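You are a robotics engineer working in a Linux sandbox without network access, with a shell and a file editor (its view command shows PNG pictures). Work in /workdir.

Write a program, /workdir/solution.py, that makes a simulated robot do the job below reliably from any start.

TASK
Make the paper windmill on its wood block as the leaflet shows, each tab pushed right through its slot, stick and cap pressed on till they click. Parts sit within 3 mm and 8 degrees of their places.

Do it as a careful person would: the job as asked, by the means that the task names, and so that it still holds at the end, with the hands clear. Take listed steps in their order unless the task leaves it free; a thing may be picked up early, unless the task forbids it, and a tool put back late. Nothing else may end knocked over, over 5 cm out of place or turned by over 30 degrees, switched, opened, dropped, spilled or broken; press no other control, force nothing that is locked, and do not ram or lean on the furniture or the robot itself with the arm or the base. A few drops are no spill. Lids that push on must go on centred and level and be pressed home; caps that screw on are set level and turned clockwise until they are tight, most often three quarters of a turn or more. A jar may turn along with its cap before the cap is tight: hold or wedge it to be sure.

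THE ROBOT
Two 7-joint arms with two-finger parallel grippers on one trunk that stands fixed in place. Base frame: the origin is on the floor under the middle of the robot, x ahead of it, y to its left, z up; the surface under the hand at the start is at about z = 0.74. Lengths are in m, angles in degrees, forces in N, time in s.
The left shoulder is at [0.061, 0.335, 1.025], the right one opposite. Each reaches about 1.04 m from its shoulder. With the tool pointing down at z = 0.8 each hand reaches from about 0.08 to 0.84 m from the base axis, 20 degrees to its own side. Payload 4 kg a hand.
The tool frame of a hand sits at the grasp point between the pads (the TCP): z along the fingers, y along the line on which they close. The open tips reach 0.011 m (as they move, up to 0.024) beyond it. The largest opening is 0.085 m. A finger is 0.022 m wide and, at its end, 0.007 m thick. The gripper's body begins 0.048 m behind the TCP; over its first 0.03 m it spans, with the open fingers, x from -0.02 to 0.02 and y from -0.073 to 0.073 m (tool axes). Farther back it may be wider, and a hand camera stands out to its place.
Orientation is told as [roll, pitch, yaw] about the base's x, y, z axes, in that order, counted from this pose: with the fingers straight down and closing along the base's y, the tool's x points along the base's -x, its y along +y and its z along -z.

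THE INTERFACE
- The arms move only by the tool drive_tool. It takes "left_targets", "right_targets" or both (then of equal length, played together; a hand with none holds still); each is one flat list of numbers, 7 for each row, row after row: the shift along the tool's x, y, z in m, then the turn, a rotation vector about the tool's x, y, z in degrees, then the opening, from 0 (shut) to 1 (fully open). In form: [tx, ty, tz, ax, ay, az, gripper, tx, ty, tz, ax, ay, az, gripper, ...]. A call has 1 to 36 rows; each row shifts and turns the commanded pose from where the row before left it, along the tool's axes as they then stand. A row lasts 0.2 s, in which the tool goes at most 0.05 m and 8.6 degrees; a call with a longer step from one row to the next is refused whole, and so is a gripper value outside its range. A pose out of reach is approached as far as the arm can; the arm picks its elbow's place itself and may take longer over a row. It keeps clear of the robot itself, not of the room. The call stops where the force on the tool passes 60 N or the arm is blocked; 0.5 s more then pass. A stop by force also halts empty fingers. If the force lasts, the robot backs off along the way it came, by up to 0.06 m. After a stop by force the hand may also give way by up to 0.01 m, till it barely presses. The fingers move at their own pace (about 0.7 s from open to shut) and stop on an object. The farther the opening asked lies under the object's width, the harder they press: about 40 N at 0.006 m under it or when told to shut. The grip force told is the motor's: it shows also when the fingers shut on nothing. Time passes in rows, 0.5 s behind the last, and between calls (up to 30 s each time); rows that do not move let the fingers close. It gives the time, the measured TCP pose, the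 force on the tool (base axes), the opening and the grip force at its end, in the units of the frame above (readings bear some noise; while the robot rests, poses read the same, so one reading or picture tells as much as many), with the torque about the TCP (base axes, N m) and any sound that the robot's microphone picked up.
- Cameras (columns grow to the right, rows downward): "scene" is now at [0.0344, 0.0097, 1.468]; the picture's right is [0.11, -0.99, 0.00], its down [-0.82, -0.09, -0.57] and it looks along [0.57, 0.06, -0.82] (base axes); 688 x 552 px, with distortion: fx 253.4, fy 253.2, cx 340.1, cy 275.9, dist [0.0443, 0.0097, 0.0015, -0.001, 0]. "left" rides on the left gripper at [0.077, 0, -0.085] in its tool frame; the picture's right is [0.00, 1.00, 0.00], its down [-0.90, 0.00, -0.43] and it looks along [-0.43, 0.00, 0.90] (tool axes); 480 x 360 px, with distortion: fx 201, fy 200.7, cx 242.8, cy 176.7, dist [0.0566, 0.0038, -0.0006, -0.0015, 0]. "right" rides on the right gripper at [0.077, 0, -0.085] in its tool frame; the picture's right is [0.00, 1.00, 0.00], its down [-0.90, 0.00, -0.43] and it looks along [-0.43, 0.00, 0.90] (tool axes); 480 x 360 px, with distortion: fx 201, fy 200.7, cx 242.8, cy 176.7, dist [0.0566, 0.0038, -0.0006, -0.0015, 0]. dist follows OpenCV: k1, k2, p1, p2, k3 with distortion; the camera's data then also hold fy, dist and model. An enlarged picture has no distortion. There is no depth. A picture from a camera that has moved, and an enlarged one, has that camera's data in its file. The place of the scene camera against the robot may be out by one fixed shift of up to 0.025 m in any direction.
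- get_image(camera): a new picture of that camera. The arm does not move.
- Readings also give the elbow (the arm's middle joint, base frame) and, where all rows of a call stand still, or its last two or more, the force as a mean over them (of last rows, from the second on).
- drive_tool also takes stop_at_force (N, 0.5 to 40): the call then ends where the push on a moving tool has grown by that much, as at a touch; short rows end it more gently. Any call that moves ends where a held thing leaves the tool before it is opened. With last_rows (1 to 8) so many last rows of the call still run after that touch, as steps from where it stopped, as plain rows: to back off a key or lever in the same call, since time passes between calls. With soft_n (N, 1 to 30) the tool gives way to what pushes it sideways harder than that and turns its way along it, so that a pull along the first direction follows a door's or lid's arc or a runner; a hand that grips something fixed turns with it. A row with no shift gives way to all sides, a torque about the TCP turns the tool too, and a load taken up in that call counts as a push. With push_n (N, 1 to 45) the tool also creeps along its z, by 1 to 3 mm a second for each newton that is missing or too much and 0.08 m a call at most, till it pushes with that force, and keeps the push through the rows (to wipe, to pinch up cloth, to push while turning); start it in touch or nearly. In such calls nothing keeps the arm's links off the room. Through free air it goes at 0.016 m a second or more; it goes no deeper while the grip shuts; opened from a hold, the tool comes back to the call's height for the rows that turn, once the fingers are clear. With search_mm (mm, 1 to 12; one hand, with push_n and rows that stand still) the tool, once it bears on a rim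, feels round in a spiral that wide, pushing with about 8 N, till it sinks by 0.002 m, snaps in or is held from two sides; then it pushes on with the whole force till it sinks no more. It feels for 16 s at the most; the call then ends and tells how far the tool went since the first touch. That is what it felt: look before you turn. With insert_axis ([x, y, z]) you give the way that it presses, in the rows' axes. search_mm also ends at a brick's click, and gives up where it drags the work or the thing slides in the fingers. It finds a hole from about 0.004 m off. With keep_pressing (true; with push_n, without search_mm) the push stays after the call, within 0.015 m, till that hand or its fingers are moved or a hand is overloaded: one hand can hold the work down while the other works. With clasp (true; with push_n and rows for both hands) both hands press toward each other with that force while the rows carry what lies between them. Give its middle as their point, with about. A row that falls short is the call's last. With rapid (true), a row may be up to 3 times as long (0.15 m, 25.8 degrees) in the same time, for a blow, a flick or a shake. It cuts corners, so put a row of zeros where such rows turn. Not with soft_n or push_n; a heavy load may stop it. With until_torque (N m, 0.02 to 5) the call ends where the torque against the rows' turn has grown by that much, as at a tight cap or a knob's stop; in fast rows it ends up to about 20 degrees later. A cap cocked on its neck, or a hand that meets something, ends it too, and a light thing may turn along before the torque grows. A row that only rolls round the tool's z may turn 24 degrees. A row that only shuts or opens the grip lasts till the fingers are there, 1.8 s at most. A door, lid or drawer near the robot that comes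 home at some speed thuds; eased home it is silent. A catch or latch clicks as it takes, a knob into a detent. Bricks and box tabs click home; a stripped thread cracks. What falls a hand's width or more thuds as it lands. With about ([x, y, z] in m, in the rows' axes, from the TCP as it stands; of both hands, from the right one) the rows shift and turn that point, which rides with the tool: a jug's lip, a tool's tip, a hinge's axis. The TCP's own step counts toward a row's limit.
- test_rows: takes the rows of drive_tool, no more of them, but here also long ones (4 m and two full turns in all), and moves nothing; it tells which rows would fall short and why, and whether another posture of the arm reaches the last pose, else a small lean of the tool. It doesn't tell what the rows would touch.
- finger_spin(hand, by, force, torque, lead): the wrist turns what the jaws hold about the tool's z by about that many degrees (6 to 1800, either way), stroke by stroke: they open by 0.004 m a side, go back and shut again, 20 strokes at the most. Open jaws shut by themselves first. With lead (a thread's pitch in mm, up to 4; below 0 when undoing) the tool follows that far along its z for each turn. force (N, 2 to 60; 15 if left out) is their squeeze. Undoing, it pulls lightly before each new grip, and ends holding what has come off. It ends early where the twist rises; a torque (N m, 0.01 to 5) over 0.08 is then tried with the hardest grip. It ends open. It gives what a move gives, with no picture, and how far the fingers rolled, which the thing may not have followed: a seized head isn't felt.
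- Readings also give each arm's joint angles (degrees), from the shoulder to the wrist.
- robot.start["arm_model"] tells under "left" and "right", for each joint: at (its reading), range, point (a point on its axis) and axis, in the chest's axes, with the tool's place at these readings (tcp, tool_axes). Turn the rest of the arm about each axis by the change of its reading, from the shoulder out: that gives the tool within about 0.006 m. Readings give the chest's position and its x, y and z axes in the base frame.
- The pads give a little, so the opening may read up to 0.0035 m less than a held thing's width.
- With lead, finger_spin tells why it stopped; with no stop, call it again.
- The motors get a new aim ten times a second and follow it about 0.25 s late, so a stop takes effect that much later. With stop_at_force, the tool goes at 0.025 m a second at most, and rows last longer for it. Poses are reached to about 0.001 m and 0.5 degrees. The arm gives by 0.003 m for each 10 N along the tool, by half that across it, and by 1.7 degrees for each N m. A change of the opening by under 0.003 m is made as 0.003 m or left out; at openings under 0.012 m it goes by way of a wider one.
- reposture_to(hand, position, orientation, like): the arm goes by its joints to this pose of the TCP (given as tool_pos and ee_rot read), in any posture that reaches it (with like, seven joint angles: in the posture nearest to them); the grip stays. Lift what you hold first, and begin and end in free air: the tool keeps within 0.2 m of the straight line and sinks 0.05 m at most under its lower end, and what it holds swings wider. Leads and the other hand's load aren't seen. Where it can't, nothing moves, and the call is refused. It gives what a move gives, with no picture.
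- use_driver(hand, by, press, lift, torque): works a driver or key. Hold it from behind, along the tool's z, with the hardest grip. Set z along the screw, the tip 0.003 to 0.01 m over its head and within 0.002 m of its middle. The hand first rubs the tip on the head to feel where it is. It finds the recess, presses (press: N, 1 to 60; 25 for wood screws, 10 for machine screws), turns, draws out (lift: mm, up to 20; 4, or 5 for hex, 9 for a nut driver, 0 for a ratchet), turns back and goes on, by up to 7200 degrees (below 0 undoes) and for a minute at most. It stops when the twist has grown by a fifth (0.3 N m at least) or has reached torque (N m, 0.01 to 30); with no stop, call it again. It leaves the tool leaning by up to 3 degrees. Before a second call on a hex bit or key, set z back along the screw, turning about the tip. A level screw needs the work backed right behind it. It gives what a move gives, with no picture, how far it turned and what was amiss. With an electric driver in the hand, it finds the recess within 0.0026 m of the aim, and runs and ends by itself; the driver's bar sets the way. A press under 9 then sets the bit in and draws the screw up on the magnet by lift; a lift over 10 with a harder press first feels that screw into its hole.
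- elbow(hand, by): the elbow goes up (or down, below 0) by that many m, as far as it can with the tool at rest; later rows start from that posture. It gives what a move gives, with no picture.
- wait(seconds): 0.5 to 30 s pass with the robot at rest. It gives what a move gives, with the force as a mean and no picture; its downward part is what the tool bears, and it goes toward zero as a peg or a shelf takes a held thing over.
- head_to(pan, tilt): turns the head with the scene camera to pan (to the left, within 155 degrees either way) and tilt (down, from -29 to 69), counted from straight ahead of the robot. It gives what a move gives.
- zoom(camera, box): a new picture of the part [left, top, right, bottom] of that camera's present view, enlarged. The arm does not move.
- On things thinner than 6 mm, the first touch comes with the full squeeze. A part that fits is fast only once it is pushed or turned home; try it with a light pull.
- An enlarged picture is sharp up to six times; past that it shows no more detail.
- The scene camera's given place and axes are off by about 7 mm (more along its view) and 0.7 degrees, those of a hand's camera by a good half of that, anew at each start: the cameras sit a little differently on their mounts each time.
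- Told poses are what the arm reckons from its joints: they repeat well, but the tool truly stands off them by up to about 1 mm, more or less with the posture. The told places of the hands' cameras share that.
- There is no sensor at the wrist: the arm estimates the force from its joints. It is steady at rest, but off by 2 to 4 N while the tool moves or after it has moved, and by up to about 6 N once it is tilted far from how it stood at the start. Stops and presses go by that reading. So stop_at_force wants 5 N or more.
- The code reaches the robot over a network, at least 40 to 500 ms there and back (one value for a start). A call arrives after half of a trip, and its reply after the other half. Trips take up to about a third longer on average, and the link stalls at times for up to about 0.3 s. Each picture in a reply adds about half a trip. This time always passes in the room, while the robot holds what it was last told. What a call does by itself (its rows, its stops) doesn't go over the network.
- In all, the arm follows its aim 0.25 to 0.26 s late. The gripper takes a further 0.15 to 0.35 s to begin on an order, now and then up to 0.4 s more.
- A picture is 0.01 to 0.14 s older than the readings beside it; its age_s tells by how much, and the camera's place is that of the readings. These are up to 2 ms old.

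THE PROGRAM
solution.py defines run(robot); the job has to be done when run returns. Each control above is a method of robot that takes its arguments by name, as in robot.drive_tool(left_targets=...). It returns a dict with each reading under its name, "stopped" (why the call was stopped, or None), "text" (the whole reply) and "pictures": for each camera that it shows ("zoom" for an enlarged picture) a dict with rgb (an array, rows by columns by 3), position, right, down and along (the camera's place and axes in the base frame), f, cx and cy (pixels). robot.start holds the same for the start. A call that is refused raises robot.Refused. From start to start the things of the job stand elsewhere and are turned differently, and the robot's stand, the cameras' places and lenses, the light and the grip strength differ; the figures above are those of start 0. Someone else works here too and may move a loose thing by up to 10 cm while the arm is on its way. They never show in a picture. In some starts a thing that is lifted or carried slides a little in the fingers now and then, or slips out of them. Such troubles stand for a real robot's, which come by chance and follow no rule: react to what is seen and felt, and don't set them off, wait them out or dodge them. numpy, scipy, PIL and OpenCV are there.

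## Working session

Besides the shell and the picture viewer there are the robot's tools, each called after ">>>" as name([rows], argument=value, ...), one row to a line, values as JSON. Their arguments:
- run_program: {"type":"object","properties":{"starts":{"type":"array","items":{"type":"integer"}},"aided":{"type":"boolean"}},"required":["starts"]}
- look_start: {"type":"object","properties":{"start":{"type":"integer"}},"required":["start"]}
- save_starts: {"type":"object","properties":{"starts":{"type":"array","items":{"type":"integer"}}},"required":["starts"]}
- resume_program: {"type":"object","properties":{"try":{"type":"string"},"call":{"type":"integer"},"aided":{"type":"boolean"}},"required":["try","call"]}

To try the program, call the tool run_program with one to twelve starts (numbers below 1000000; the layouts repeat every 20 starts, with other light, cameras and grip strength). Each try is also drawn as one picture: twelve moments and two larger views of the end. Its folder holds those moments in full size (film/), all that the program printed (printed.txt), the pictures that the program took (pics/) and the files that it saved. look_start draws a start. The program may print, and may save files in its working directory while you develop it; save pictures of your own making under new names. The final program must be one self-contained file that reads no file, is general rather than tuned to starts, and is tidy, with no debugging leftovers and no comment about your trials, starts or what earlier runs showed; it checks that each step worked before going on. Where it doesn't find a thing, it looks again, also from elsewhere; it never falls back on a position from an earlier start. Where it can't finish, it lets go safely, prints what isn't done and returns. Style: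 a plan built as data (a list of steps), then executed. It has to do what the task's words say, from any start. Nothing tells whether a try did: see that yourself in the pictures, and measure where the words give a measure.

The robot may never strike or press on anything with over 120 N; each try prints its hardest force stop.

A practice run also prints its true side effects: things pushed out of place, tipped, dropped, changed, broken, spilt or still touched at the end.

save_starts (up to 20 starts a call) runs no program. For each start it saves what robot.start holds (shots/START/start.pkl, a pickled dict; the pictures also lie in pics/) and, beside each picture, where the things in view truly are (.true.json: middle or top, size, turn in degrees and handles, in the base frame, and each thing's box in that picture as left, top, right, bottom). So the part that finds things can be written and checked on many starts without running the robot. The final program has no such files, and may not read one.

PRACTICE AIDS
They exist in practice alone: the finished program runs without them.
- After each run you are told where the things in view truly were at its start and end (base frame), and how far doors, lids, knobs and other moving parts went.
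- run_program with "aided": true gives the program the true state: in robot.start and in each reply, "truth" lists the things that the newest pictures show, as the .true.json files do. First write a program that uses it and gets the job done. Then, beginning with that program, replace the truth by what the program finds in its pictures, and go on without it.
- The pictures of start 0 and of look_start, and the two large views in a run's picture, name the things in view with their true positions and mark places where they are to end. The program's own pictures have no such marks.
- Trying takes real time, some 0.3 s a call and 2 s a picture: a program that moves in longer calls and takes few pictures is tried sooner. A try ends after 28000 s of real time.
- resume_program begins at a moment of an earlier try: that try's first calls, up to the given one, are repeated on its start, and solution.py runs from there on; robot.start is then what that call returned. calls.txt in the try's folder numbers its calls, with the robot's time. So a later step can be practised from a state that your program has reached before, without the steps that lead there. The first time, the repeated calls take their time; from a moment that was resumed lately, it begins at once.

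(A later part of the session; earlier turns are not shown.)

```bash
cd /workdir; cat src/d_job.py
```

```text
# ---------------------------------------------------------------- the work place

PARKED = Pose(vec(400, -450, 1050), attitude(0, 0, 90), 85.0)
TABLE_HEIGHT = 740.0
# With this lean, a hand's camera looks straight down on what is between the fingertips.
LEAN, PLACING_AZIMUTH = 37.0, 100.0
# A part is taken with one of these leans and put down with the other, which gives it a quarter turn.
TURNING_LEANS, TURNING_BACK = (55.0, -35.0), 5.0


def insist(found, what):
    if found is None:
        raise Failed(f"{what} was not found")
    return found


class Job:
    """The two hands and what has been found out about the work so far."""

    def __init__(self, robot):
        self.link = Link(robot)
        self.left, self.right = Hand(self.link, "left"), Hand(self.link, "right")
        self.board = self.card = self.hub = self.handle = self.stick = self.pin = None
        self.loose, self.creased, self.shade, self.hold = [], set(), 1, None
        self.handle_height, self.clicks_before = np.inf, 0

    @property
    def clear_height(self):
        return self.board.origin[2] + 105

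    def floor_under(self, point):
        """The height of the table, the fixture or the flat card under a point."""
        tops = [middle[2] + half[2] for middle, half, azimuth in FIXTURES + [((0, 0, 0), (95, 95, 0), 0)] * (self.hub is None)
                if (np.abs(relative(level_frame(vec(*middle), azimuth), relative(self.board, point))) < np.add(half, 3))[:2].all()]
        return self.board.origin[2] + max([TABLE_TOP, *tops])

    def obstacles(self, floor, apart_from):
        """What stands above the level `floor`, as boxes; a loose part at `apart_from` is left out."""
        boxes = [Box(level_frame(within(self.board, *middle), facing(self.board) + azimuth), half) for middle, half, azimuth in FIXTURES]
        boxes.append(Box(level_frame(self.card.origin - UP * 30, facing(self.card) + 45), (101, 101, 30 + 41 * bool(self.creased))))
        boxes += [Box(level_frame(part.middle, turn), (9, 3.8, 9)) for part in self.loose for turn in (0, 45, 90, 135)
                  if np.linalg.norm(flat(part.middle - apart_from)) > 12]
        return [box for box in boxes if box.frame.origin[2] + box.half[2] > floor + 0.5]

    def look_down(self, hand, point, rot, radius, distance=175.0):
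        """An enlarged picture of a point from straight above it."""
        goal = hand.viewpoint(point + UP * distance, rot, 85.0 if distance > 200 else 60.0)
        near = np.linalg.norm(flat(goal.tip - hand.pose.tip)) < 100 and np.linalg.norm(rotvec_of(rot @ hand.rot.T)) < 10
        hand.travel(goal, -np.inf if near else self.clear_height)
        return hand.look(point, radius)

    def surveys(self):
        """Wide pictures of the place of the loose parts first, then of the rest of the table."""
        for x, y, azimuth in ((0, 200, 90), (30, 230, 130), (0, -20, 90), (0, -240, 90), (-60, 200, 60)):
            eye = within(self.board, x, y, 350)
            self.left.travel(self.left.viewpoint(eye, attitude(azimuth, 14)), self.clear_height)
            view = self.left.snap()
            under = at_height(eye, self.board.origin[2] + BOARD_TOP + 7)
            self.loose = [Part(kind, middle, None, 0.0) for kind in (BEAD, CAP) for middle, _, _ in blobs(view, kind, under, 280, 1.0)
                          if self.pin is None or np.linalg.norm(flat(view.towards(middle, self.pin[2] + 15) - self.pin)) > 25]
            yield view


def calibrate(hand, card, attitudes, height):
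    """Look at the card from several sides, to learn where it is and how the camera sits on the hand."""
    views, guesses = [], []
    for rot in attitudes:
        pose = hand.viewpoint(card.origin, rot)
        _, down, along = hand.eye(pose)[1].T
        hand.travel(shifted(pose, -220 * unit(along - 0.15 * down)), height)
        view = hand.look(card.origin, 85)
        found = find_hub(view, card.origin, 45)
        if found is not None:
            card = turned_nearest(found, facing(card))
            views.append(view)
            guesses.append(card)
    if len(views) < len(attitudes) - 1:
        raise Failed(f"the {hand.side} camera did not see the card")
    card, hand.mount = fit_card(views, guesses, calibrate=True)
    return card


def sight_card(job):
    """Roughly where the card lies, from the head or else from the left hand."""
    near = vec(500, 60, TABLE_HEIGHT - TABLE_TOP)
    for box in ([190, 190, 490, 380], [100, 130, 400, 370], [290, 130, 590, 370]):
        card = find_hub(View(job.link.call("zoom", camera="scene", box=box)["pictures"]["zoom"]), near, 250)
        if card is not None:
            return card
    for y in (0, 150, -150):
        card = find_hub(job.look_down(job.left, near + vec(0, y, 0), attitude(110, 20), 200, 300), near + vec(0, y, 0), 200)
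        if card is not None:
            return card
    raise Failed("the card was not found")


def find_work(job):
    job.right.travel(PARKED)
    card = turned_nearest(sight_card(job), -45)
    job.left.joints.left_bound = card.origin[1] + 440
    job.card = calibrate(job.left, card, [attitude(90, 30, 0), attitude(0, 0, 90), attitude(0, 0, 0), attitude(0, 0, -90), attitude(80, 35)], -np.inf)
    job.board = level_frame(job.card.origin, facing(job.card) + 45)


# ---------------------------------------------------------------- the stick

def see_handle(job, lean):
    handle = job.handle or level_frame(within(job.board, 0, -308, BLOCK_TOP), facing(job.board) - 90)
    for distance, radius in ((175, 45), (260, 90), (175, 45)):
        view = job.look_down(job.left, within(handle, 32, 0), attitude(facing(handle) + 180, lean), radius, distance)
        found = find_handle(view, handle)
        if found is not None and distance < 200 and np.linalg.norm(found.origin - handle.origin) < 10:
            return found
        handle = found or handle
    raise Failed("the handle was not found")


def stick_on(handle):
    return Frame(within(handle, HANDLE_PEG - STICK_HOLES[0], 0, STICK_THICK), handle.axes)


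def stick_grip(stick, lean, depth):
    """The hand across the stick between its holes, its lowest corner `depth` under the stick's top."""
    rot = attitude(facing(stick) + 180, lean)
    return Pose(within(stick, 30, 0, -depth) + 11 * rot[:, 0], rot, 12.0)


def lay_stick_back(job, stick, rest):
    """Carry a stick that lies astray back to its rails, by its pin."""
    def grip(frame, turn, gap=0.0):
        return Pose(within(frame, STICK_PIN, 0, PIN_LENGTH - 12), attitude(facing(frame) + turn, 0), gap)

    hand = job.left
    turn = max(range(0, 360, 30), key=lambda turn: hand.joints.ease(grip(stick, turn), grip(rest, turn)))
    ready = opened(grip(stick, turn), 24)
    hand.travel(shifted(ready, UP * 20), job.clear_height)
    hand.bear_down(ready, 4)
    hand.take(0, PIN_WIDTH, "the pin")
    # It may lie partly under the card's rim.
    hand.rise(14, 5)
    hand.go(shifted(hand.pose, 30 * unit(flat(stick.origin - job.card.origin))), step=8)
    hand.travel(shifted(grip(rest, turn), UP * 8), job.clear_height)
    hand.feel(shifted(grip(rest, turn), -UP * 3))
    hand.rise(1)
    hand.release(24)
    hand.rise(30)


def see_stick(job):
    """The stick's frame on its rails, to which it is brought back if it has left them."""
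    rest = level_frame(within(job.board, 2, 165, RAIL_TOP + STICK_THICK), facing(job.board))
    for _ in range(3):
        sightings = (find_stick(view, at_height(view.origin, rest.origin[2]), 130) for view in job.surveys())
        stick = insist(next(filter(None, sightings), None), "the stick")
        note("stick seen", relative(rest, stick.origin), facing(stick))
        if np.linalg.norm(stick.origin - rest.origin) < 8 and abs(wrap(facing(stick) - facing(rest))) < 8:
            return stick
        lay_stick_back(job, stick, rest)
    raise Failed("the stick could not be laid back on its rails")


def set_stick(job):
    """Take the stick and set its holes over the handle's pegs."""
    hand = job.left
    stick = see_stick(job)
    rough = stick_on(level_frame(within(job.board, 0, -308, BLOCK_TOP), facing(job.board) - 90))
    lean = max((15, 20, 25, 30, 35), key=lambda a: min(hand.joints.ease(stick_grip(stick, a, 0), stick_grip(rough, a, 0)), 25) - a / 4)
    job.handle = job.handle or see_handle(job, lean)
    view = job.look_down(hand, within(stick, 38, 0), attitude(facing(stick) + 180, lean), 40, 165)
    stick = insist(find_holes(view, stick, 12), "the stick")
    note("stick", stick.origin, facing(stick), "lean", lean)
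    grip = stick_grip(stick, lean, STICK_THICK + 2)
    hand.settle(shifted(opened(grip, 30), UP * 10))
    hand.bear_down(opened(grip, 30), 3)
    hand.take(grip.gap, 2 * STICK_HALF[1], "the stick")
    held, goal, job.clicks_before = hand.pose, stick_on(job.handle), job.link.clicks
    hand.rise(20, 5)
    for miss in ((0, 0), (0.5, 0), (-0.5, 0)):
        hand.travel(shifted(carrying(held, stick, goal), goal.axes @ vec(0, 36, 22)), goal.origin[2] + 22)
        guess = carried(stick, held, hand.pose)
        stick, held = insist(find_holes(hand.look(within(guess, 38, 0), 35), guess, 8), "the stick in the hand"), hand.pose
        note("in hand", relative(guess, stick.origin), facing(stick) - facing(guess))
        stick = stick._replace(origin=at_height(stick.origin, guess.origin[2]))
        seat = shifted(carrying(held, stick, goal), goal.axes @ vec(*miss, 0))
        hand.settle(shifted(seat, UP * 8))
        left = hand.bear_down(seat)
        note("stick down", hand.pose.tip - seat.tip, hand.reading("wrist_force"), job.link.clicks)
        if left < 3.9:
            hand.rise(0.5)
            hand.release(28)
            hand.rise(12)
            return
        hand.rise(15, 5)
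    raise Failed("the stick did not go over the pegs")


def press_stick(job):
    stick = stick_on(job.handle)
    press_home(job, within(stick, 38, 0), job.left.rot, "the stick")


def locate_pin(job):
    stick = stick_on(job.handle)
    for azimuth in (PLACING_AZIMUTH, PLACING_AZIMUTH + 30):
        job.pin = find_pin(job.look_down(job.left, within(stick, STICK_PIN, 0), attitude(azimuth, LEAN), 30), stick)
        if job.pin is not None:
            note("pin", job.pin, relative(stick, job.pin))
            return
    raise Failed("the pin was not found")


def press_home(job, top, rot, what):
    """Press straight down with the shut fingers until it has clicked; `top` is where the pressed spot ends up."""
    hand, home, lag = job.left, Pose(top + 11 * rot[:, 0], rot, 0.0), np.zeros(3)
    hand.grip(0)
    hand.settle(shifted(home, UP * 8))
    # The arm gives, so each push adds to the one before; their sum is taken back along the same line.
    for depth in (5, 7, 8.5, 10):
        goal = Pose(home.tip - UP * depth, hand.rot, 0.0)
        stopped = hand.move(goal, goal, goal, step=2.5)
        lag = 0 * lag if stopped else lag + goal.tip - hand.pose.tip
        note("press", depth, hand.pose.tip - home.tip, hand.reading("wrist_force"), job.link.clicks)
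        if job.link.clicks > job.clicks_before:
            break
    hand.go(shifted(hand.pose, -lag), shifted(hand.pose, UP * 30 - lag), step=6)
    note("pressed", hand.pose.tip - home.tip)
    if job.link.clicks == job.clicks_before:
        raise Failed(f"{what} did not click")


# ---------------------------------------------------------------- the handle

def handle_pose(job, height, gap=0.0, along=0.0, across=0.0):
    """The right hand near the handle's free end, its lowest corner at that height over the handle's top."""
    rot = attitude(facing(job.handle), 20)
    return Pose(within(job.handle, 150 + along, across, height) + 11 * rot[:, 0], rot, gap)


def lay_handle_back(job):
    """Push the handle against the head of its pocket and work its free end down into the other one."""
    hand = job.right
    hand.go(handle_pose(job, 20), handle_pose(job, 20, 30), step=8)
    hand.settle(handle_pose(job, -3, 30))
    hand.grip(4)
    hand.go(*(handle_pose(job, height, 4, along, across) for height, along, across in
              ((-3, -9, 0), (-9, -9, 0), (-9, -9, 4), (-9, -9, -4), (-9, -9, 0), (-6, -3, 0))), step=1.5)
    hand.release(30)
    hand.rise(30)


def hold_handle(job):
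    """Press the handle into its pockets, since a side push on the pin would lever it out; feel that it lies in them."""
    hand = job.right
    for _ in range(3):
        if not hand.pressing:
            hand.travel(handle_pose(job, 9), job.clear_height)
            hand.press(8)
        job.handle_height = min(job.handle_height, hand.pose.tip[2])
        note("handle", hand.pose.tip - handle_pose(job, 0).tip, hand.pose.tip[2] - job.handle_height, hand.reading("wrist_force"))
        if hand.pose.tip[2] < job.handle_height + 1.8:
            return
        let_handle_go(job)
        lay_handle_back(job)
    raise Failed("the handle has come out of its pocket")


def let_handle_go(job):
    if job.right.pressing:
        job.right.rise(35, 6)


# ---------------------------------------------------------------- the beads and the cap

def part_grip(job, part, azimuth, lean, back=0.0, lift=0.0):
    """The hand on a part, its lowest corner `back` from the part's middle towards the wrist."""
    rot, side = attitude(azimuth, lean), np.sign(lean)
    corner = at_height(part.middle, job.floor_under(part.middle) + part.kind.bare + lift) + side * back * heading(azimuth)
    return Pose(corner + side * 11 * rot[:, 0], rot, part.kind.width - 6)


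def best_grip(job, part, stances, backs=(0, 3, 6)):
    """Among these (azimuth, lean), the grip with most room for hand and arm: (merit, pose, azimuth, lean)."""
    boxes, rated = job.obstacles(job.floor_under(part.middle), part.middle), []
    for azimuth, lean in stances:
        grips = {(back, lift): part_grip(job, part, azimuth, lean, back, lift) for back in backs for lift in (0, 2.5)}
        room, grip = max(((min(clearance(opened(grip, part.kind.width + 10), boxes), 4) - (back - backs[0]) / 6 - lift / 3, grip)
                          for (back, lift), grip in grips.items()), key=lambda rating: rating[0])
        ease = job.left.joints.ease(grip, shifted(grip, UP * 60))
        rated.append((min(room, ease / 4) + min(ease, 30) / 30 - abs(wrap(azimuth - PLACING_AZIMUTH)) / 400, grip, azimuth, lean))
    return max(rated, key=lambda rating: rating[0])


def upright_grip(job, part):
    return best_grip(job, part, [(azimuth, LEAN) for azimuth in range(-180, 180, 15)])


def inspect(job, part):
    """Look at a part from straight above, to learn exactly where and how it stands."""
    rot, near = upright_grip(job, part)[1].rot, part.middle
    for radius in (28, 60, 28):
        near = at_height(near, job.floor_under(near) + 8)
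        view = job.look_down(job.left, near, rot, radius)
        found = blobs(view, part.kind, near, radius, 0.25)
        if found and radius < 30 and np.linalg.norm(found[0][0] - near) < 8:
            seen = insist(describe(view, part.kind, found[0][0]), f"the {part.kind.name}")
            height = part.kind.width if seen.stance == "lying" else part.kind.height
            return seen._replace(middle=at_height(seen.middle, job.floor_under(seen.middle) + height / 2))
        near = found[0][0] if found else near
    raise Failed(f"the {part.kind.name} was not found")


def find_part(job, kind):
    """The loose part of this kind that is easiest to take."""
    for _ in job.surveys():
        found = [part for part in job.loose if part.kind is kind]
        if found:
            return inspect(job, max(found, key=lambda part: upright_grip(job, part)[0]))
    raise Failed(f"the {kind.name} was not found")


def take(job, part, grip):
    """Shut the fingers on a part and lift it."""
    hand, ready = job.left, opened(grip, part.kind.width + 10)
    near = np.linalg.norm(flat(ready.tip - hand.pose.tip)) < 30 and np.linalg.norm(rotvec_of(ready.rot @ hand.rot.T)) < 5
    hand.travel(shifted(ready, UP * 20), -np.inf if near else job.clear_height)
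    if hand.feel(ready, step=4):
        raise Failed(f"something is in the way beside the {part.kind.name}")
    hand.settle(ready)
    hand.take(grip.gap, part.kind.width, f"the {part.kind.name}")
    note("take", hand.pose.tip - grip.tip, hand.width)
    hand.rise(30)
    return hand.taken_at


def turning_place(job, part):
    """A free spot on the board, and an azimuth, at which the hand can lean far either way."""
    rated = []
    for x, y in product((-90, 0, 90), (-160, 215, 265)):
        spot = part._replace(middle=within(job.board, x, y, BOARD_TOP + 8))
        boxes = job.obstacles(spot.middle[2] - 8, part.middle)
        for azimuth in range(0, 360, 30):
            grips = [opened(part_grip(job, spot, azimuth, lean, TURNING_BACK), 45) for lean in TURNING_LEANS]
            if min(clearance(grip, boxes) for grip in grips) > 8 and clearance(Pose(spot.middle, DOWNWARD, 20.0), boxes) > 8:
                rated.append((min(job.left.joints.ease(*grips), 25) - np.linalg.norm(spot.middle - part.middle) / 100, spot, azimuth))
    if not rated:
        raise Failed(f"there is no room to turn the {part.kind.name} over")
    return max(rated, key=lambda rating: rating[0])[1:]


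def set_aside(job, part, grip, lean):
    """Take a part and put it down on a free spot with that lean; returns the part as it then stands, and its turn."""
    hand = job.left
    spot, azimuth = turning_place(job, part)
    held, rot = take(job, part, grip), attitude(azimuth, lean)
    down = Pose(spot.middle + rot @ held.rot.T @ (held.tip - part.middle), rot, held.gap)
    lowest = min(outline(down)[:, 2].min(), spot.middle[2] - max(part.kind.height, part.kind.width) / 2)
    down = shifted(down, UP * (job.floor_under(spot.middle) - lowest))
    hand.travel(shifted(down, UP * 6), job.clear_height)
    hand.feel(shifted(down, -UP * 3), 8)
    hand.rise(1)
    hand.release(part.kind.width + 10)
    hand.rise(30)
    return inspect(job, spot), rot @ held.rot.T


def stand_up(job, part):
    """Turn a part over, a quarter turn at a time, until it stands upright."""
    top = None
    for _ in range(6):
        if part.stance == "upright":
            return part
        lying = part.stance == "lying"
        azimuths, top = ((part.azimuth, part.azimuth + 180), top) if lying else (range(0, 360, 15), -UP)
        stances = [(a, lean) for a in azimuths for lean in TURNING_LEANS if top is None or not lying or heading(a) @ top * lean > 0]
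        merit, grip, _, lean = best_grip(job, part, stances, (TURNING_BACK,))
        end_lean = sum(TURNING_LEANS) - lean
        if merit < 1:
            _, grip, _, end_lean = best_grip(job, part, list(product(azimuths, (10, 25))))
        note("turn", merit, lean, end_lean)
        part, turn = set_aside(job, part, grip, end_lean)
        top = None if top is None else turn @ top
    raise Failed(f"the {part.kind.name} could not be stood upright")


def see_held(job, part, held):
    """Where the middle of the part in the hand now is."""
    hand = job.left
    guess = carried(level_frame(part.middle, 0), held, hand.pose).origin
    top = guess + UP * (part.kind.height / 2 - 1)
    found = blobs(hand.look(top, 22), part.kind, top, 16, 0.15)
    if not found or not hand.holds(part.kind.width):
        raise Failed(f"the {part.kind.name} has slipped out of the fingers")
    note("held", found[0][0] - top, found[0][1].sum() * 0.15 ** 2)
    return at_height(found[0][0], guess[2])


def on_pin(job, view, kind, rest):
    """Whether such a part is seen on the pin; its middle tells where the pin now stands."""
    top = job.pin + UP * (rest + kind.height - 1)
    found = [middle for middle, _, _ in blobs(view, kind, top, 16, 0.2) if np.linalg.norm(middle - top) < 3.5]
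    note("on pin", [(b[0] - top, b[1].sum() * 0.04) for b in blobs(view, kind, top, 16, 0.2)])
    job.pin = at_height(found[0], job.pin[2]) if found else job.pin
    return bool(found)


def thread_part(job, kind, rest):
    """Put a part on the pin; its foot ends `rest` above the stick."""
    hand, job.clicks_before = job.left, job.link.clicks
    part = stand_up(job, find_part(job, kind))
    held = take(job, part, upright_grip(job, part)[1])
    seat = job.pin + UP * (rest + kind.height / 2)
    entry = PIN_LENGTH - rest
    rot = attitude(PLACING_AZIMUTH, LEAN)
    goal = Pose(seat + rot @ held.rot.T @ (held.tip - part.middle), rot, held.gap)
    hand.travel(shifted(goal, UP * (entry + 8)), job.clear_height)
    hand.settle(shifted(goal, UP * (entry + 6)))
    goal = shifted(hand.pose, seat - see_held(job, part, held))
    hand.settle(shifted(goal, UP * (entry + 2)))
    left = hand.bear_down(shifted(goal, UP * (entry - 5)))
    note("entered", left, hand.pose.tip - goal.tip - UP * entry, hand.reading("wrist_force"))
    if left > 3:
        raise Failed(f"the {kind.name} did not go on the pin")
    touched = hand.feel(shifted(hand.pose, UP * (goal.tip[2] + 1.3 - hand.pose.tip[2])), 12, 3)
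    note("down", touched, hand.pose.tip - goal.tip, hand.reading("wrist_force"), job.link.clicks)
    hand.release(kind.width + 5)
    hand.rise(45)
    if not on_pin(job, hand.look(seat, 22), kind, rest):
        raise Failed(f"the {kind.name} is not on the pin")
```

```bash
cd /workdir; cat src/e_card.py src/f_fold.py src/z_plan.py
```

```text
# ---------------------------------------------------------------- the card onto the pin

# The card is pinched at this point of its rim, on the strip that does not fold.
PINCH_AT, PINCH_DEPTH, PINCH_TILT = (113.6, -25.9), 16.0, 10.0


def under_rim(card, azimuth, tilt, depth, lift):
    """The open hand lying nearly level, its lower finger `depth` under the card's rim and raising it by `lift`."""
    rot = attitude(azimuth, 90 - tilt, 90)
    upward = rot[:, 1] * np.sign(rot[2, 1])
    rim = within(card, *PINCH_AT, lift - CARD_THICK) - heading(azimuth) * lift ** 2 / 330
    return Pose(rim + rot[:, 2] * depth + upward * 10, rot, 20.0)


def see_card(view, guess, level=True):
    """The card's frame from one picture."""
    found = insist(find_hub(view, guess.origin, 25), "the card")
    guess = Frame(found.origin, turned(UP * wrap(facing(found) - facing(guess), 90)) @ guess.axes)
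    return fit_card([view], [guess], level=level)[0]


def look_at_pad(job, radius):
    return job.look_down(job.left, job.card.origin, attitude(PLACING_AZIMUTH, 25), radius, 240)


def clear_card(job):
    """Take away any bead that has fallen on the card."""
    for middle, _, _ in blobs(look_at_pad(job, 140), BEAD, job.card.origin + UP * BEAD.height / 2, 100, 0.5):
        part = inspect(job, Part(BEAD, middle, None, 0.0))
        if part.stance != "upright":
            stand_up(job, part)
        elif part.middle[2] > job.card.origin[2]:
            set_aside(job, part, upright_grip(job, part)[1], LEAN)


def take_card(job):
    """Slip a finger under the card's rim, raise the rim until the hand lies in the card's plane, and pinch it."""
    hand = job.right
    card = job.card = see_card(look_at_pad(job, 85), job.card)
    note("card", card.origin - job.board.origin, facing(card))
    card = card._replace(origin=at_height(card.origin, job.board.origin[2]))
    job.left.travel(shifted(job.left.pose, vec(0, 100, 100)))
    azimuth = facing(card) - 33
    entry = under_rim(card, azimuth, 33, PINCH_DEPTH + 3, -1.5)
    hand.travel(shifted(entry, 36 * heading(azimuth) + UP * 15), job.clear_height + 20)
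    hand.settle(shifted(entry, 36 * heading(azimuth)))
    hand.go(entry, step=8)
    hand.go(*(under_rim(card, azimuth, 33 + s * (PINCH_TILT - 33), PINCH_DEPTH + 3 - 3 * s, 25 * s) for s in (0.25, 0.5, 0.75, 1, 1)), step=3, turn=3)
    hand.take(0, CARD_THICK, "the card")
    note("pinch", hand.width, hand.reading("wrist_force"))
    axes = turned(heading(azimuth + 90) * -PINCH_TILT) @ card.axes
    return Frame(hand.pose.tip - hand.rot[:, 2] * (PINCH_DEPTH + 1) - axes @ vec(*PINCH_AT, -CARD_THICK / 2), axes)


def overlook(job):
    """A picture from high above the pin, where the left hand is clear of the card."""
    job.left.travel(job.left.viewpoint(job.pin + UP * 290, attitude(PLACING_AZIMUTH, LEAN), 60.0))


def thread_card(job):
    """Bring the card's hole over the pin under the left hand's camera, and slide it about on the pin until it drops."""
    hand = job.right
    overlook(job)
    if not on_pin(job, job.left.look(job.pin, 20), BEAD, 0.0):
        raise Failed("the first bead is not on the pin")
    top, card, held = job.pin + UP * PIN_LENGTH, take_card(job), hand.pose
    goal = carrying(held, card, Frame(top + UP * 12, turned(UP * wrap(facing(job.board) - 55 - facing(card))) @ card.axes))
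    hand.rise(30, 6)
    hand.go(*(pose._replace(tip=at_height(pose.tip, top[2] + 65)) for pose in (held, goal)), goal, step=25, turn=4)
    overlook(job)

    def sight():
        guess = carried(card, held, hand.pose)
        seen = see_card(job.left.look(guess.origin, 85), guess, level=False)
        note("card in hand", seen.origin - guess.origin, rotvec_of(seen.axes @ guess.axes.T), seen.origin - top)
        return seen, hand.pose

    for height in (5, 2):
        card, held = sight()
        hand.settle(shifted(held, top + UP * height - card.origin))
    hand.bear_down(shifted(held, top - UP * 7 - card.origin))
    for miss in [np.zeros(3)] * 2 + [radius * heading(azimuth) for radius in (1.3, 2.4) for azimuth in range(0, 360, 90)]:
        card, held = sight()
        if card.origin[2] < top[2] - 3.5:
            break
        hand.go(*[shifted(held, flat(top + miss - card.origin))] * 2, step=1)
    else:
        raise Failed("the card did not go on the pin")
    hand.go(shifted(hand.pose, -UP * 5), step=1.5)
    hand.release(14)
    hand.go(shifted(hand.pose, -flat(hand.rot[:, 2]) * 45), step=5)
    hand.rise(70)
    job.card = level_frame(job.pin + UP * BEAD_REST, facing(card))


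def see_threaded_card(job):
    overlook(job)
    card = see_card(job.left.look(job.card.origin, 85), job.card, level=False)
    note("card left", card.origin - job.card.origin, rotvec_of(card.axes @ job.card.axes.T))
    if np.linalg.norm(card.origin - job.card.origin) > 5:
        raise Failed("the card does not lie on the bead")
    job.card = level_frame(at_height(card.origin, job.card.origin[2]), facing(card))


# ---------------------------------------------------------------- turning the card on the pin

# Each vane is folded while its cut points this way.
STATION = -70.0
# How the left hand holds the card down: its lean, its force, and how far it stands from the pin towards the station.
# While the card is turned, folded vanes must pass under that hand; while one is folded, its tab must pass by it.
Hold = namedtuple("Hold", "lean force forward")
FOR_TURNING, FOR_FOLDING = Hold(30.0, 10.0, -2.0), Hold(40.0, 22.0, -3.0)
IF_TIPPED_BACK, IF_TIPPED_FORWARD = Hold(40.0, 22.0, 0.5), Hold(40.0, 22.0, -3.5)


def clamp_pose(job, hold):
    """The left fingers on the card either side of the pin, leaning back to leave the way to the slot free."""
    rot = attitude(STATION + 180, hold.lean, 0)
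    return Pose(job.card.origin + hold.forward * heading(STATION) - 11 * rot[:, 0], rot, 9.0)


def stand_by(job):
    """The left hand beside the card, out of the right camera's way."""
    job.left.travel(shifted(clamp_pose(job, FOR_FOLDING), heading(STATION + 180) * 110 + UP * 90), job.clear_height)


def hold_down(job, hold):
    """Press the card onto the bead; half folded, it would tip over if it were left alone."""
    hand, clamp = job.left, clamp_pose(job, hold)
    if hand.pressing and job.hold == hold:
        return
    if hand.pressing:
        hand.ease_off()
        hand.go(clamp, clamp, turn=2.5)
    else:
        stand_by(job)
        hand.brace_for(drawn_back(clamp, 50), clamp, clamp_pose(job, FOR_FOLDING))
        hand.go(drawn_back(clamp, 50), step=30, turn=4)
        hand.settle(drawn_back(clamp, 3))
    job.hold = hold
    hand.press(hold.force)
    note("clamp", hand.pose.tip - clamp.tip, hand.reading("wrist_force"), hand.width, hand.angles.round(), hand.joints.steadiness(hand.angles))
    if not hand.pressing:
        raise Failed("the left hand did not get the card pressed down")


def let_up(job):
    if job.left.pressing:
        job.left.ease_off()
        job.left.go(drawn_back(opened(job.left.pose, 13), 3), drawn_back(opened(job.left.pose, 13), 45), step=8)
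    stand_by(job)


def measure_card(job):
    """The right hand learns how its camera sits, and where the card lies."""
    let_up(job)
    let_handle_go(job)
    attitudes = [attitude(-85, 40, 180), attitude(-110, 25, 135), attitude(-100, 10, 45), attitude(-70, 30, 90)]
    hub = calibrate(job.right, job.card, attitudes, -np.inf)
    job.shade = np.sign(strips_seen(job.right.look(hub.origin, 100), hub, 5))
    job.hub = hub._replace(origin=hub.origin - UP * 0.5)
    note("hub", job.hub.origin - job.card.origin, facing(job.hub) - facing(job.card), job.right.mount, job.shade)


def see_hub(job):
    """Measure the card with the right hand's camera, from the posture in which that hand folds."""
    hand, middle = job.right, job.hub.origin + 15 * heading(STATION)
    pose = hand.viewpoint(middle, attitude(STATION, 30, 90), 60.0)
    _, down, along = hand.eye(pose)[1].T
    hand.travel(shifted(pose, -220 * unit(along - 0.15 * down)), middle[2] + 70)
    view = hand.look(middle, 100)
    wheel = insist(find_wheel(view, job.hub, job.shade), "the card on the pin")
    job.hub = level_frame(wheel.origin, facing(wheel))
    job.card = job.card._replace(axes=job.hub.axes)
    return view, wheel


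def see_vane(job, number):
    view, wheel = see_hub(job)
    return view, quarter_turned(wheel, number)


def push_round(job, by):
    """Turn the card by pushing the edge of a strip with the shut fingers."""
    hand = job.right
    number = round(wrap(-110 - by / 2 - facing(job.hub)) / 90) % 4
    u, v, normal = (112, -27.5, -45) if by > 0 else (105, -1, 90) if number in job.creased else (107, 32.5, 45)

    def pusher(angle, clear=0.0):
        frame = level_frame(job.hub.origin, facing(job.hub) + 90 * number + angle)
        azimuth = facing(frame) + wrap(normal - 90, 180)
        return Pose(within(frame, *(vec(u, v) + (11 + clear) * polar(normal)), -6.5), attitude(azimuth, 12, 90), 0.0)

    hand.travel(shifted(pusher(0, 8), UP * 14), job.hub.origin[2] + 60)
    hand.go(pusher(0, 8), step=8)
    hand.go(*(pusher(angle) for angle in np.linspace(0, by, int(abs(by) / 6) + 2)), pusher(by), pusher(by, 8), step=8)
    job.hub = level_frame(job.hub.origin, facing(job.hub) + by / 2)
    hand.go(shifted(hand.pose, UP * 65), step=25)


def turn_card(job, azimuth):
    """Turn the card until its first vane points that way."""
    for _ in range(8):
        see_hub(job)
        by = wrap(azimuth - facing(job.hub))
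        note("to turn", by)
        if abs(by) < 4:
            return
        push_round(job, np.clip(by, -100, 100))
    raise Failed("the card did not turn as far as it should")


# ---------------------------------------------------------------- folding

# The ends of the pads are rounded, so they hold a fold as if they were this much farther apart.
PAD_ROUNDING = 1.7
# Angles of the vane, of its tip and of the hand, on the way to the slot and on into it.
TO_THE_SLOT = [(48, 153, 31), (54, 157, 28), (60, 158, 24), (66, 157.5, 22)]
INTO_THE_SLOT = [(69, 156, 20), (72, 154.5, 18), (75, 153.5, 16), (78, 153, 15), (80, 153, 14), (82, 153, 13)]
# From these angles of the vane on, its tab is right through the slot, and so tight in it that it does not creep back.
THROUGH_ANGLE, WEDGED_ANGLE = 77.0, 82.5


def jaws(vane, corner, gap, tilt, finger, v=15.0):
    """The hand astride a fold, with the end of one pad (finger -1 is the inner, 1 the outer) at corner = (u, z)."""
    u, z = corner - finger * gap / 2 * polar(-tilt)
    return Pose(within(vane, u, v, z), attitude(facing(vane), tilt, 90), gap)


def jaws_round(vane, vane_angle, tip_angle, tilt, width):
    """The hand that holds the vane and its tip at these angles: the inner pad's end on the tip, the outer pad on the vane."""
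    along, off, closing = polar(vane_angle + tip_angle), polar(vane_angle + tip_angle - 90), polar(-tilt)
    span = width + PAD_ROUNDING
    if vane_angle <= 90 - tilt:
        reach = (span - CARD_THICK + CARD_THICK / 2 * off @ closing) / -(along @ closing)
    else:
        outside = polar(vane_angle - 90)
        reach = (CARD_THICK / 2 * (1 - off @ outside) - span * closing @ outside) / (along @ outside)
    return jaws(vane, ridge_of(vane_angle) + reach * along + CARD_THICK / 2 * off + PAD_ROUNDING / 2 * closing, width, tilt, -1)


def flatten(job, vane):
    """Smooth out a vane whose creases have gone wrong."""
    job.right.go(*(jaws(vane, vec(u, z), 0, 30, 0, 30) for u, z in ((35, 105), (35, 60), (72, 4), (112, 4), (112, 50))), step=8)


def crease(job, vane):
    """Bend the tip up and then the vane, each from below with the outer finger."""
    hand, tip_hinge, hinge = job.right, vec(VANE_HINGE + VANE_LENGTH, 5), vec(VANE_HINGE, 0)

    def outer(v, *corners):
        return [jaws(vane, np.array(corner), 60, 35, 1, v) for corner in corners]

    hand.go(*outer(15, (140, 40), (137, -14)), step=25)
    hand.go(*outer(15, (122, -14), (121.5, -1.5), *(tip_hinge + 50 * polar(t) - 14 * polar(55) for t in (20, 35, 55)),
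                   *(tip_hinge + 36 * polar(t) for t in (75, 95, 115, 125))), step=7)
    hinges(job, "A")
    # For the vane the hand moves aside, so that the raised tab passes by the gripper's body.
    hand.go(*outer(15, *(tip_hinge + 36 * polar(t) for t in (100, 75))), *outer(25, (94, 10)), *outer(36, (83, -7)), step=10)
    hand.go(*outer(36, (72, -7), (69, 0), *(hinge + 32 * polar(t) - 12 * polar(55) for t in (30, 55)),
                   *(hinge + 21 * polar(t) for t in (75, 99))), step=6)
    hinges(job, "B")
    hand.go(*outer(36, (65, 17), (95, 25), (95, 65)), step=14)
    hinges(job, "C-")


def tuck(job, vane):
    """Roll the tip inwards between the jaws until its tab clicks into the slot."""
    hand, before = job.right, job.link.clicks
    hand.go(*(jaws(vane, vec(u, z), 60, 35, -1) for u, z in ((85, 90), (80, 55))), step=14)
    hand.go(*(jaws(vane, vec(u, z), gap, 35, -1) for u, z, gap in ((72, 55, 45), (45, 55, 45), (33, 45, 45), (30, 35, 45), (35, 29, 35))),
            jaws_round(vane, 44, 135, 35, 24), *[jaws_round(vane, 44, 147, 33, 14)] * 3, step=6)
    hinges(job, "C")
    width = hand.width
    for shapes in (TO_THE_SLOT, *([shape] for shape in INTO_THE_SLOT)):
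        poses = [jaws_round(vane, *shape, width)._replace(gap=hand.gap) for shape in shapes]
        hand.go(*poses, poses[-1], step=2.5)
        hinges(job, (shapes[-1], width))
        if job.link.clicks > before:
            break
    clear = opened(hand.pose, 34)
    hand.go(clear, clear, clear, shifted(clear, -50 * clear.rot[:, 2] + 8 * vane.axes[:, 0]), step=12)
    if job.link.clicks == before:
        raise Failed("the tab did not click into its slot")


def seat(job, vane, depth):
    """Push the ridge towards the hub with the shut fingertips, which drives the tab on."""
    def tips(u, z):
        return jaws(vane, vec(u, z), 0, 45, 0, 22)

    # The push runs down towards the bead, so that it does not tip the card.
    hand, end = job.right, tips(depth, 32.5 - 0.35 * (53 - depth))
    hand.travel(tips(70, 62))
    hand.go(*[tips(68, 39)] * 2, tips(62, 35.6), step=12)
    hand.go(end, end, end, step=2)
    hinges(job, "seat %.1f" % depth)
    note("   at", relative(vane, job.right.pose.tip), job.right.reading("wrist_force") @ vane.axes, job.left.reading("wrist_force"))
    # The fingers ease off and leave along their own length, so as not to drag the ridge with them.
    eased = shifted(hand.pose, hand.pose.tip - end.tip)
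    hand.go(eased, drawn_back(eased, 14), shifted(drawn_back(eased, 14), UP * 22), step=8)


def wedge(job, number):
    """Drive a tab on until it is tight. A card that tips gives way instead, so the hold moves to the side that comes up."""
    for depth in (40, 38, 36, 35):
        seat(job, quarter_turned(job.hub, number), depth)
        view, vane = see_vane(job, number)
        angle, rise = fold_angle(view, vane), np.degrees(vane.axes[2, 0])
        hinges(job, "seen %.1f" % angle)
        if angle == 0:
            raise Failed("the tab has come out of its slot")
        if angle >= WEDGED_ANGLE:
            return
        if abs(rise) > 2.2:
            hold_down(job, IF_TIPPED_BACK if rise > 0 else IF_TIPPED_FORWARD)
    if angle < THROUGH_ANGLE:
        raise Failed("the tab did not go right through its slot")


def fold_vane(job, number):
    """Bring a vane to the station, fold it, and drive its tab right through the slot."""
    job.now = number
    hold_down(job, FOR_TURNING)
    turn_card(job, STATION - 90 * number)
    hold_down(job, FOR_FOLDING)
    seen = see_vane(job, number)
    if not fold_angle(*seen):
        if not stands_creased(*seen):
            if number in job.creased:
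                flatten(job, quarter_turned(job.hub, number))
            job.creased.add(number)
            crease(job, quarter_turned(job.hub, number))
            if not stands_creased(*see_vane(job, number)):
                raise Failed("the creases did not take")
        tuck(job, quarter_turned(job.hub, number))
    wedge(job, number)


# ---------------------------------------------------------------- finishing

def loose_tabs(angles, least=THROUGH_ANGLE - 2):
    note("angles", angles)
    return np.flatnonzero(angles < least).tolist()


def true_up(job):
    """Turn the wheel to stand as on the leaflet, and fold again any vane whose tab has worked loose."""
    for least in (WEDGED_ANGLE - 3, THROUGH_ANGLE - 2, THROUGH_ANGLE - 2):
        let_up(job)
        turn_card(job, facing(job.board) - 45)
        loose = loose_tabs(fold_angles(*see_hub(job)), least)
        if not loose:
            return
        for number in loose:
            fold_vane(job, number)
    raise Failed("the tabs do not stay in their slots")


def see_wheel(job):
    """Look straight down on the folded wheel, whose middle is where the pin now stands."""
    view = job.look_down(job.left, job.card.origin, attitude(PLACING_AZIMUTH, LEAN), 100, 230)
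    job.card = insist(find_wheel(view, job.card, job.shade), "the wheel")
    job.pin = at_height(job.card.origin, job.pin[2])
    return view


def press_cap(job):
    press_home(job, job.pin + UP * (CAP_REST + 1 + CAP.height), attitude(PLACING_AZIMUTH, LEAN), "the cap")


def check_windmill(job):
    """See that the cap and the tabs are in place and the wheel stands as it should, and take the hands away."""
    view = see_wheel(job)
    if loose_tabs(fold_angles(view, job.card)):
        raise Failed("a tab is out of its slot")
    if not on_pin(job, view, CAP, CAP_REST):
        raise Failed("the cap is not on the pin")
    let_up(job)
    if abs(wrap(facing(job.board) - 45 - facing(job.card))) > 5:
        turn_card(job, facing(job.board) - 45)
    job.right.travel(PARKED, job.clear_height)


# ---------------------------------------------------------------- the plan

Step = namedtuple("Step", "what action arguments")
TRIES = 4

PLAN = [
    Step("find the card and the board", find_work, ()),
    Step("set the stick on the handle's pegs", set_stick, ()),
    Step("press the stick on", press_stick, ()),
    Step("find the pin", locate_pin, ()),
    Step("hold the handle down", hold_handle, ()),
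    Step("put the first bead on the pin", thread_part, (BEAD, 0.0)),
    Step("let the handle go", let_handle_go, ()),
    Step("see that nothing lies on the card", clear_card, ()),
    Step("put the card on the pin", thread_card, ()),
    Step("feel that the handle lies in its pockets", hold_handle, ()),
    Step("see that the card lies on the bead", see_threaded_card, ()),
    Step("measure the card on the pin", measure_card, ()),
    *(Step(f"fold vane {number + 1} and push its tab through its slot", fold_vane, (number,)) for number in range(4)),
    Step("turn the wheel to stand as on the leaflet", true_up, ()),
    Step("hold the handle down again", hold_handle, ()),
    Step("find the pin in the wheel", see_wheel, ()),
    Step("put the second bead on the pin", thread_part, (BEAD, BEAD_REST)),
    Step("put the cap on the pin", thread_part, (CAP, CAP_REST)),
    Step("press the cap on", press_cap, ()),
    Step("let the handle go again", let_handle_go, ()),
    Step("check the windmill", check_windmill, ()),
]


def let_go(job, hands):
    """Put back what these hands still hold, and lift them off the work."""
    for hand in hands:
        try:
            if hand.pressing:
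                hand.ease_off()
            if hand.taken_at is not None and hand.width > hand.gap + 0.5:
                hand.travel(shifted(hand.taken_at, UP * 8), job.clear_height)
                hand.bear_down(shifted(hand.taken_at, UP * 1), 2)
            if hand.taken_at is not None:
                hand.release(hand.gap + 16)
                hand.go(drawn_back(hand.pose, 35), step=6)
            if job.board is not None and hand.pose.tip[2] < job.clear_height - 5:
                hand.rise(job.clear_height - hand.pose.tip[2], 20)
        except Failed as trouble:
            print(f"While letting go: {trouble}.")


def perform(job, step):
    for _ in range(TRIES):
        try:
            step.action(job, *step.arguments)
            return True
        except Failed as trouble:
            print(f"Trying to {step.what}: {trouble}.")
            let_go(job, [hand for hand in (job.right, job.left) if not hand.pressing])
    return False


def run(robot):
    job = Job(robot)
    for index, step in enumerate(PLAN):
        if not perform(job, step):
            let_go(job, (job.right, job.left))
            print("Not done: " + "; ".join(left.what for left in PLAN[index:]) + ".")
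            return
    print("The windmill is finished.")
```

```bash
cd /workdir; grep -n -E '^(7[5-9]|8[0-9]|9[0-5]) ' runs/045_start75/log.txt | cut -c1-230; grep -E '^#(7[0-9]|8[0-9]|9[0-9]) ' runs/045_start75/notes.txt | cut -c1-200; ls runs/045_start75/ runs/045_start75/film; cat dev/x7.py
```

```text
59:75 s5 138.2 l 8 [ 424.1  264.4 1025.3] [-0.1, 14.3, 90.3] w 0.0851 F [-0.3, -1.4, -1.6] J [-18  11 -19 101 -12  69  93] E [ 131  359 1439] 
60:77 s5 145.5 l 23 [504.1 243.  821.8] [-0.3, 37.3, -120.3] w 0.0592 F [0.5, 0.6, 0.1] J [  50   42   21  110   39   39 -126] E [ 249  117 1335] 
61:79 s5 147.4 l 3 [503.1 241.9 799.1] [0.0, 36.7, -120.0] w 0.0283 F [-0.6, 0.6, -0.2] J [  50   45   22  111   39   36 -128] E [ 257  105 1321] 
62:80 s5 149.0 l 5 [502.7 242.1 778.8] [-0.1, 37.2, -120.1] w 0.0283 F [-1.9, 0.1, 0.4] J [  51   48   22  111   40   33 -130] E [ 264   90 1304] 
63:81 s5 150.0 l 2 [503.4 242.1 779.9] [-0.1, 37.2, -120.1] w 0.0283 F [-1.1, 1.1, -1.7] J [  51   48   22  111   40   34 -130] E [ 264   91 1305] 
64:82 s5 151.2 l 1 [503.1 242.2 779.9] [-0.1, 37.2, -120.1] w 0.0168 F [-1.3, 1.0, -0.5] J [  51   48   22  111   40   33 -130] E [ 264   91 1305] 
65:83 s5 152.3 l 3 [502.6 242.7 809.6] [-0.1, 37.2, -120.0] w 0.0168 F [0.2, 1.5, -1.1] J [  50   44   22  111   39   37 -127] E [ 252  108 1327] 
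66:84 s5 157.0 l 18 [461.7  -0.4 905.9] [1.0, 12.8, 166.4] w 0.0427 F [-1.1, 0.0, -1.3] J [ 32  30 -15  97  19  44 -44] E [ 240  224 1390]  heard: thud
67:85 s5 158.4 l 1 [461.7  -0.3 906.1] [1.0, 12.8, 166.4] w 0.0119 F [-1.1, -0.1, -1.3] J [ 32  30 -15  97  19  44 -44] E [ 240  224 1390] 
68:86 s5 159.6 l 1 [461.4  -1.1 906.3] [1.0, 12.8, 166.4] w 0.028 F [-1.4, -0.2, -1.5] J [ 32  30 -15  97  19  44 -44] E [ 240  223 1390] 
69:87 s5 161.4 l 6 [453.9   1.6 940.3] [1.1, 12.9, 166.4] w 0.028 F [-0.6, -0.7, -2.6] J [ 32  27 -16  95  18  49 -42] E [ 222  237 1402] 
70:88 s5 164.0 l 12 [ 429.5  213.9 1012.1] [0.0, 12.1, 103.6] w 0.0851 F [-0.6, -0.6, -2.1] J [-47  30 -82 102  24  65  36] E [ 193  487 1392] stopped in row 10 (left hand): the arm was blocked (upper arm on something outside); th
71:89 s5 166.6 l 0 [ 430.   215.4 1011.3] [0.1, 12.1, 104.0] w 0.0851 F [-1.3, -0.9, -1.3] J [-19  12 -32 103  -5  61  66] E [ 138  364 1437] 
72:90 s5 167.9 l 4 [ 424.8  265.1 1024.9] [-0.1, 14.3, 90.2] w 0.0851 F [-0.3, -1.5, -0.6] J [-34  13 -40 101  -6  68  88] E [ 133  388 1435] 
73:92 s5 170.7 l 4 [385.7 221.1 975.2] [6.4, 17.5, 60.7] w 0.0756 F [-1.3, -0.6, -1.4] J [-26  25 -45 101   2  72 102] E [ 210  412 1409] 
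74:93 s5 173.1 l 9 [328.1 154.8 821.4] [-0.2, 37.1, 15.2] w 0.0595 F [-1.2, -1.7, 0.6] J [-14  56 -49 101  14  66 126] E [ 393  420 1266] 
75:95 s5 175.5 l 3 [328.5 153.8 800. ] [-0.2, 37.0, 15.2] w 0.0276 F [-1.0, -1.9, -0.4] J [-13  58 -48 102  16  64 126] E [ 403  417 1253] 
#70 pin [ 426.56 -225.31  793.48] [-62.4    0.43   0.  ]
#70 == saved s3 t 127.5
#72 handle [ 0.17 -0.6  -0.79] 0.0 [-1.9  1.4  7.7]
#72 == saved s4 t 131.9
#82 take [0.34 0.16 0.55] 16.8
#85 DROP at [ 41. -17. 106.]
#85 Trying to put the first bead on the pin: the left hand was stopped on its way: stopped in row 12: the held thing left the tool.
#88    call 88 stopped in row 10 (left hand): the arm was blocked (upper arm on something outside); the c
#88 Trying to put the first bead on the pin: the left hand was stopped on its way: stopped in row 10 (left hand): the arm was blocked (upper arm on something outside); the commanded pose is now the me
#98 take [ 0.57 -0.03  0.15] 16.8
runs/045_start75/:
calls.txt
film
film.png
job_s0.pkl
job_s1.pkl
job_s2.pkl
job_s3.pkl
job_s4.pkl
job_s5.pkl
job_s6.pkl
job_s7.pkl
job_s8.pkl
log.txt
notes.txt
pics
printed.txt
solution.py
v

runs/045_start75/film:
00_0s.png
01_27s.png
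02_49s.png
03_61s.png
04_80s.png
05_97s.png
06_117s.png
07_145s.png
08_175s.png
09_197s.png
10_232s.png
11_269s.png
# practice drops: the fingers open in a moving call after a take
import traceback
_inner=Link.call
def arm_drop(job,side,ymax):
    hand=getattr(job,side); done=[0]
    def call(self,control,**a):
        key=side+'_targets'
        if control=='drive_tool' and key in a and hand.taken_at is not None and not done[0]:
            rows=np.array(a[key]).reshape(-1,7); p,R=hand.tcp,hand.rot
            for r,row in enumerate(rows):
                p=p+R@row[:3]*1000; R=R@turned(row[3:6])
                if p[1]-job.board.origin[1]<ymax and p[2]>job.board.origin[2]+40: break
            else: return _inner(self,control,**a)
            done[0]=1; rows=np.r_[rows[:r+1],np.zeros((5,7))]; rows[r+1:,6]=0.5
            a[key]=[float(x) for x in rows.ravel()]; reply=_inner(self,control,**a); hand.grip(hand.gap)
            print('DROP at',(hand.pose.tip-job.board.origin).round())
            return {**reply,'stopped':'stopped in row %d: the held thing left the tool'%r}
        return _inner(self,control,**a)
    Link.call=call
def run(robot):
    job=Job(robot); rng=np.random.default_rng(int(abs(robot.start['left_tool_pos'][0])*1e4)+int(abs(robot.start['right_tool_pos'][1])*1e4))
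    for i in range(9):
        TAG[0]='s%d'%i
        if i==1: arm_drop(job,'left',rng.uniform(-150,150))
        if i==5: arm_drop(job,'left',rng.uniform(0,110))
        try: ok=perform(job,PLAN[i])
        except Exception: print(traceback.format_exc()[-700:]); return
        if not ok: print('NOT DONE',PLAN[i].what); return
        save_job(job,'s%d'%i)
    print('FINISHED')
```

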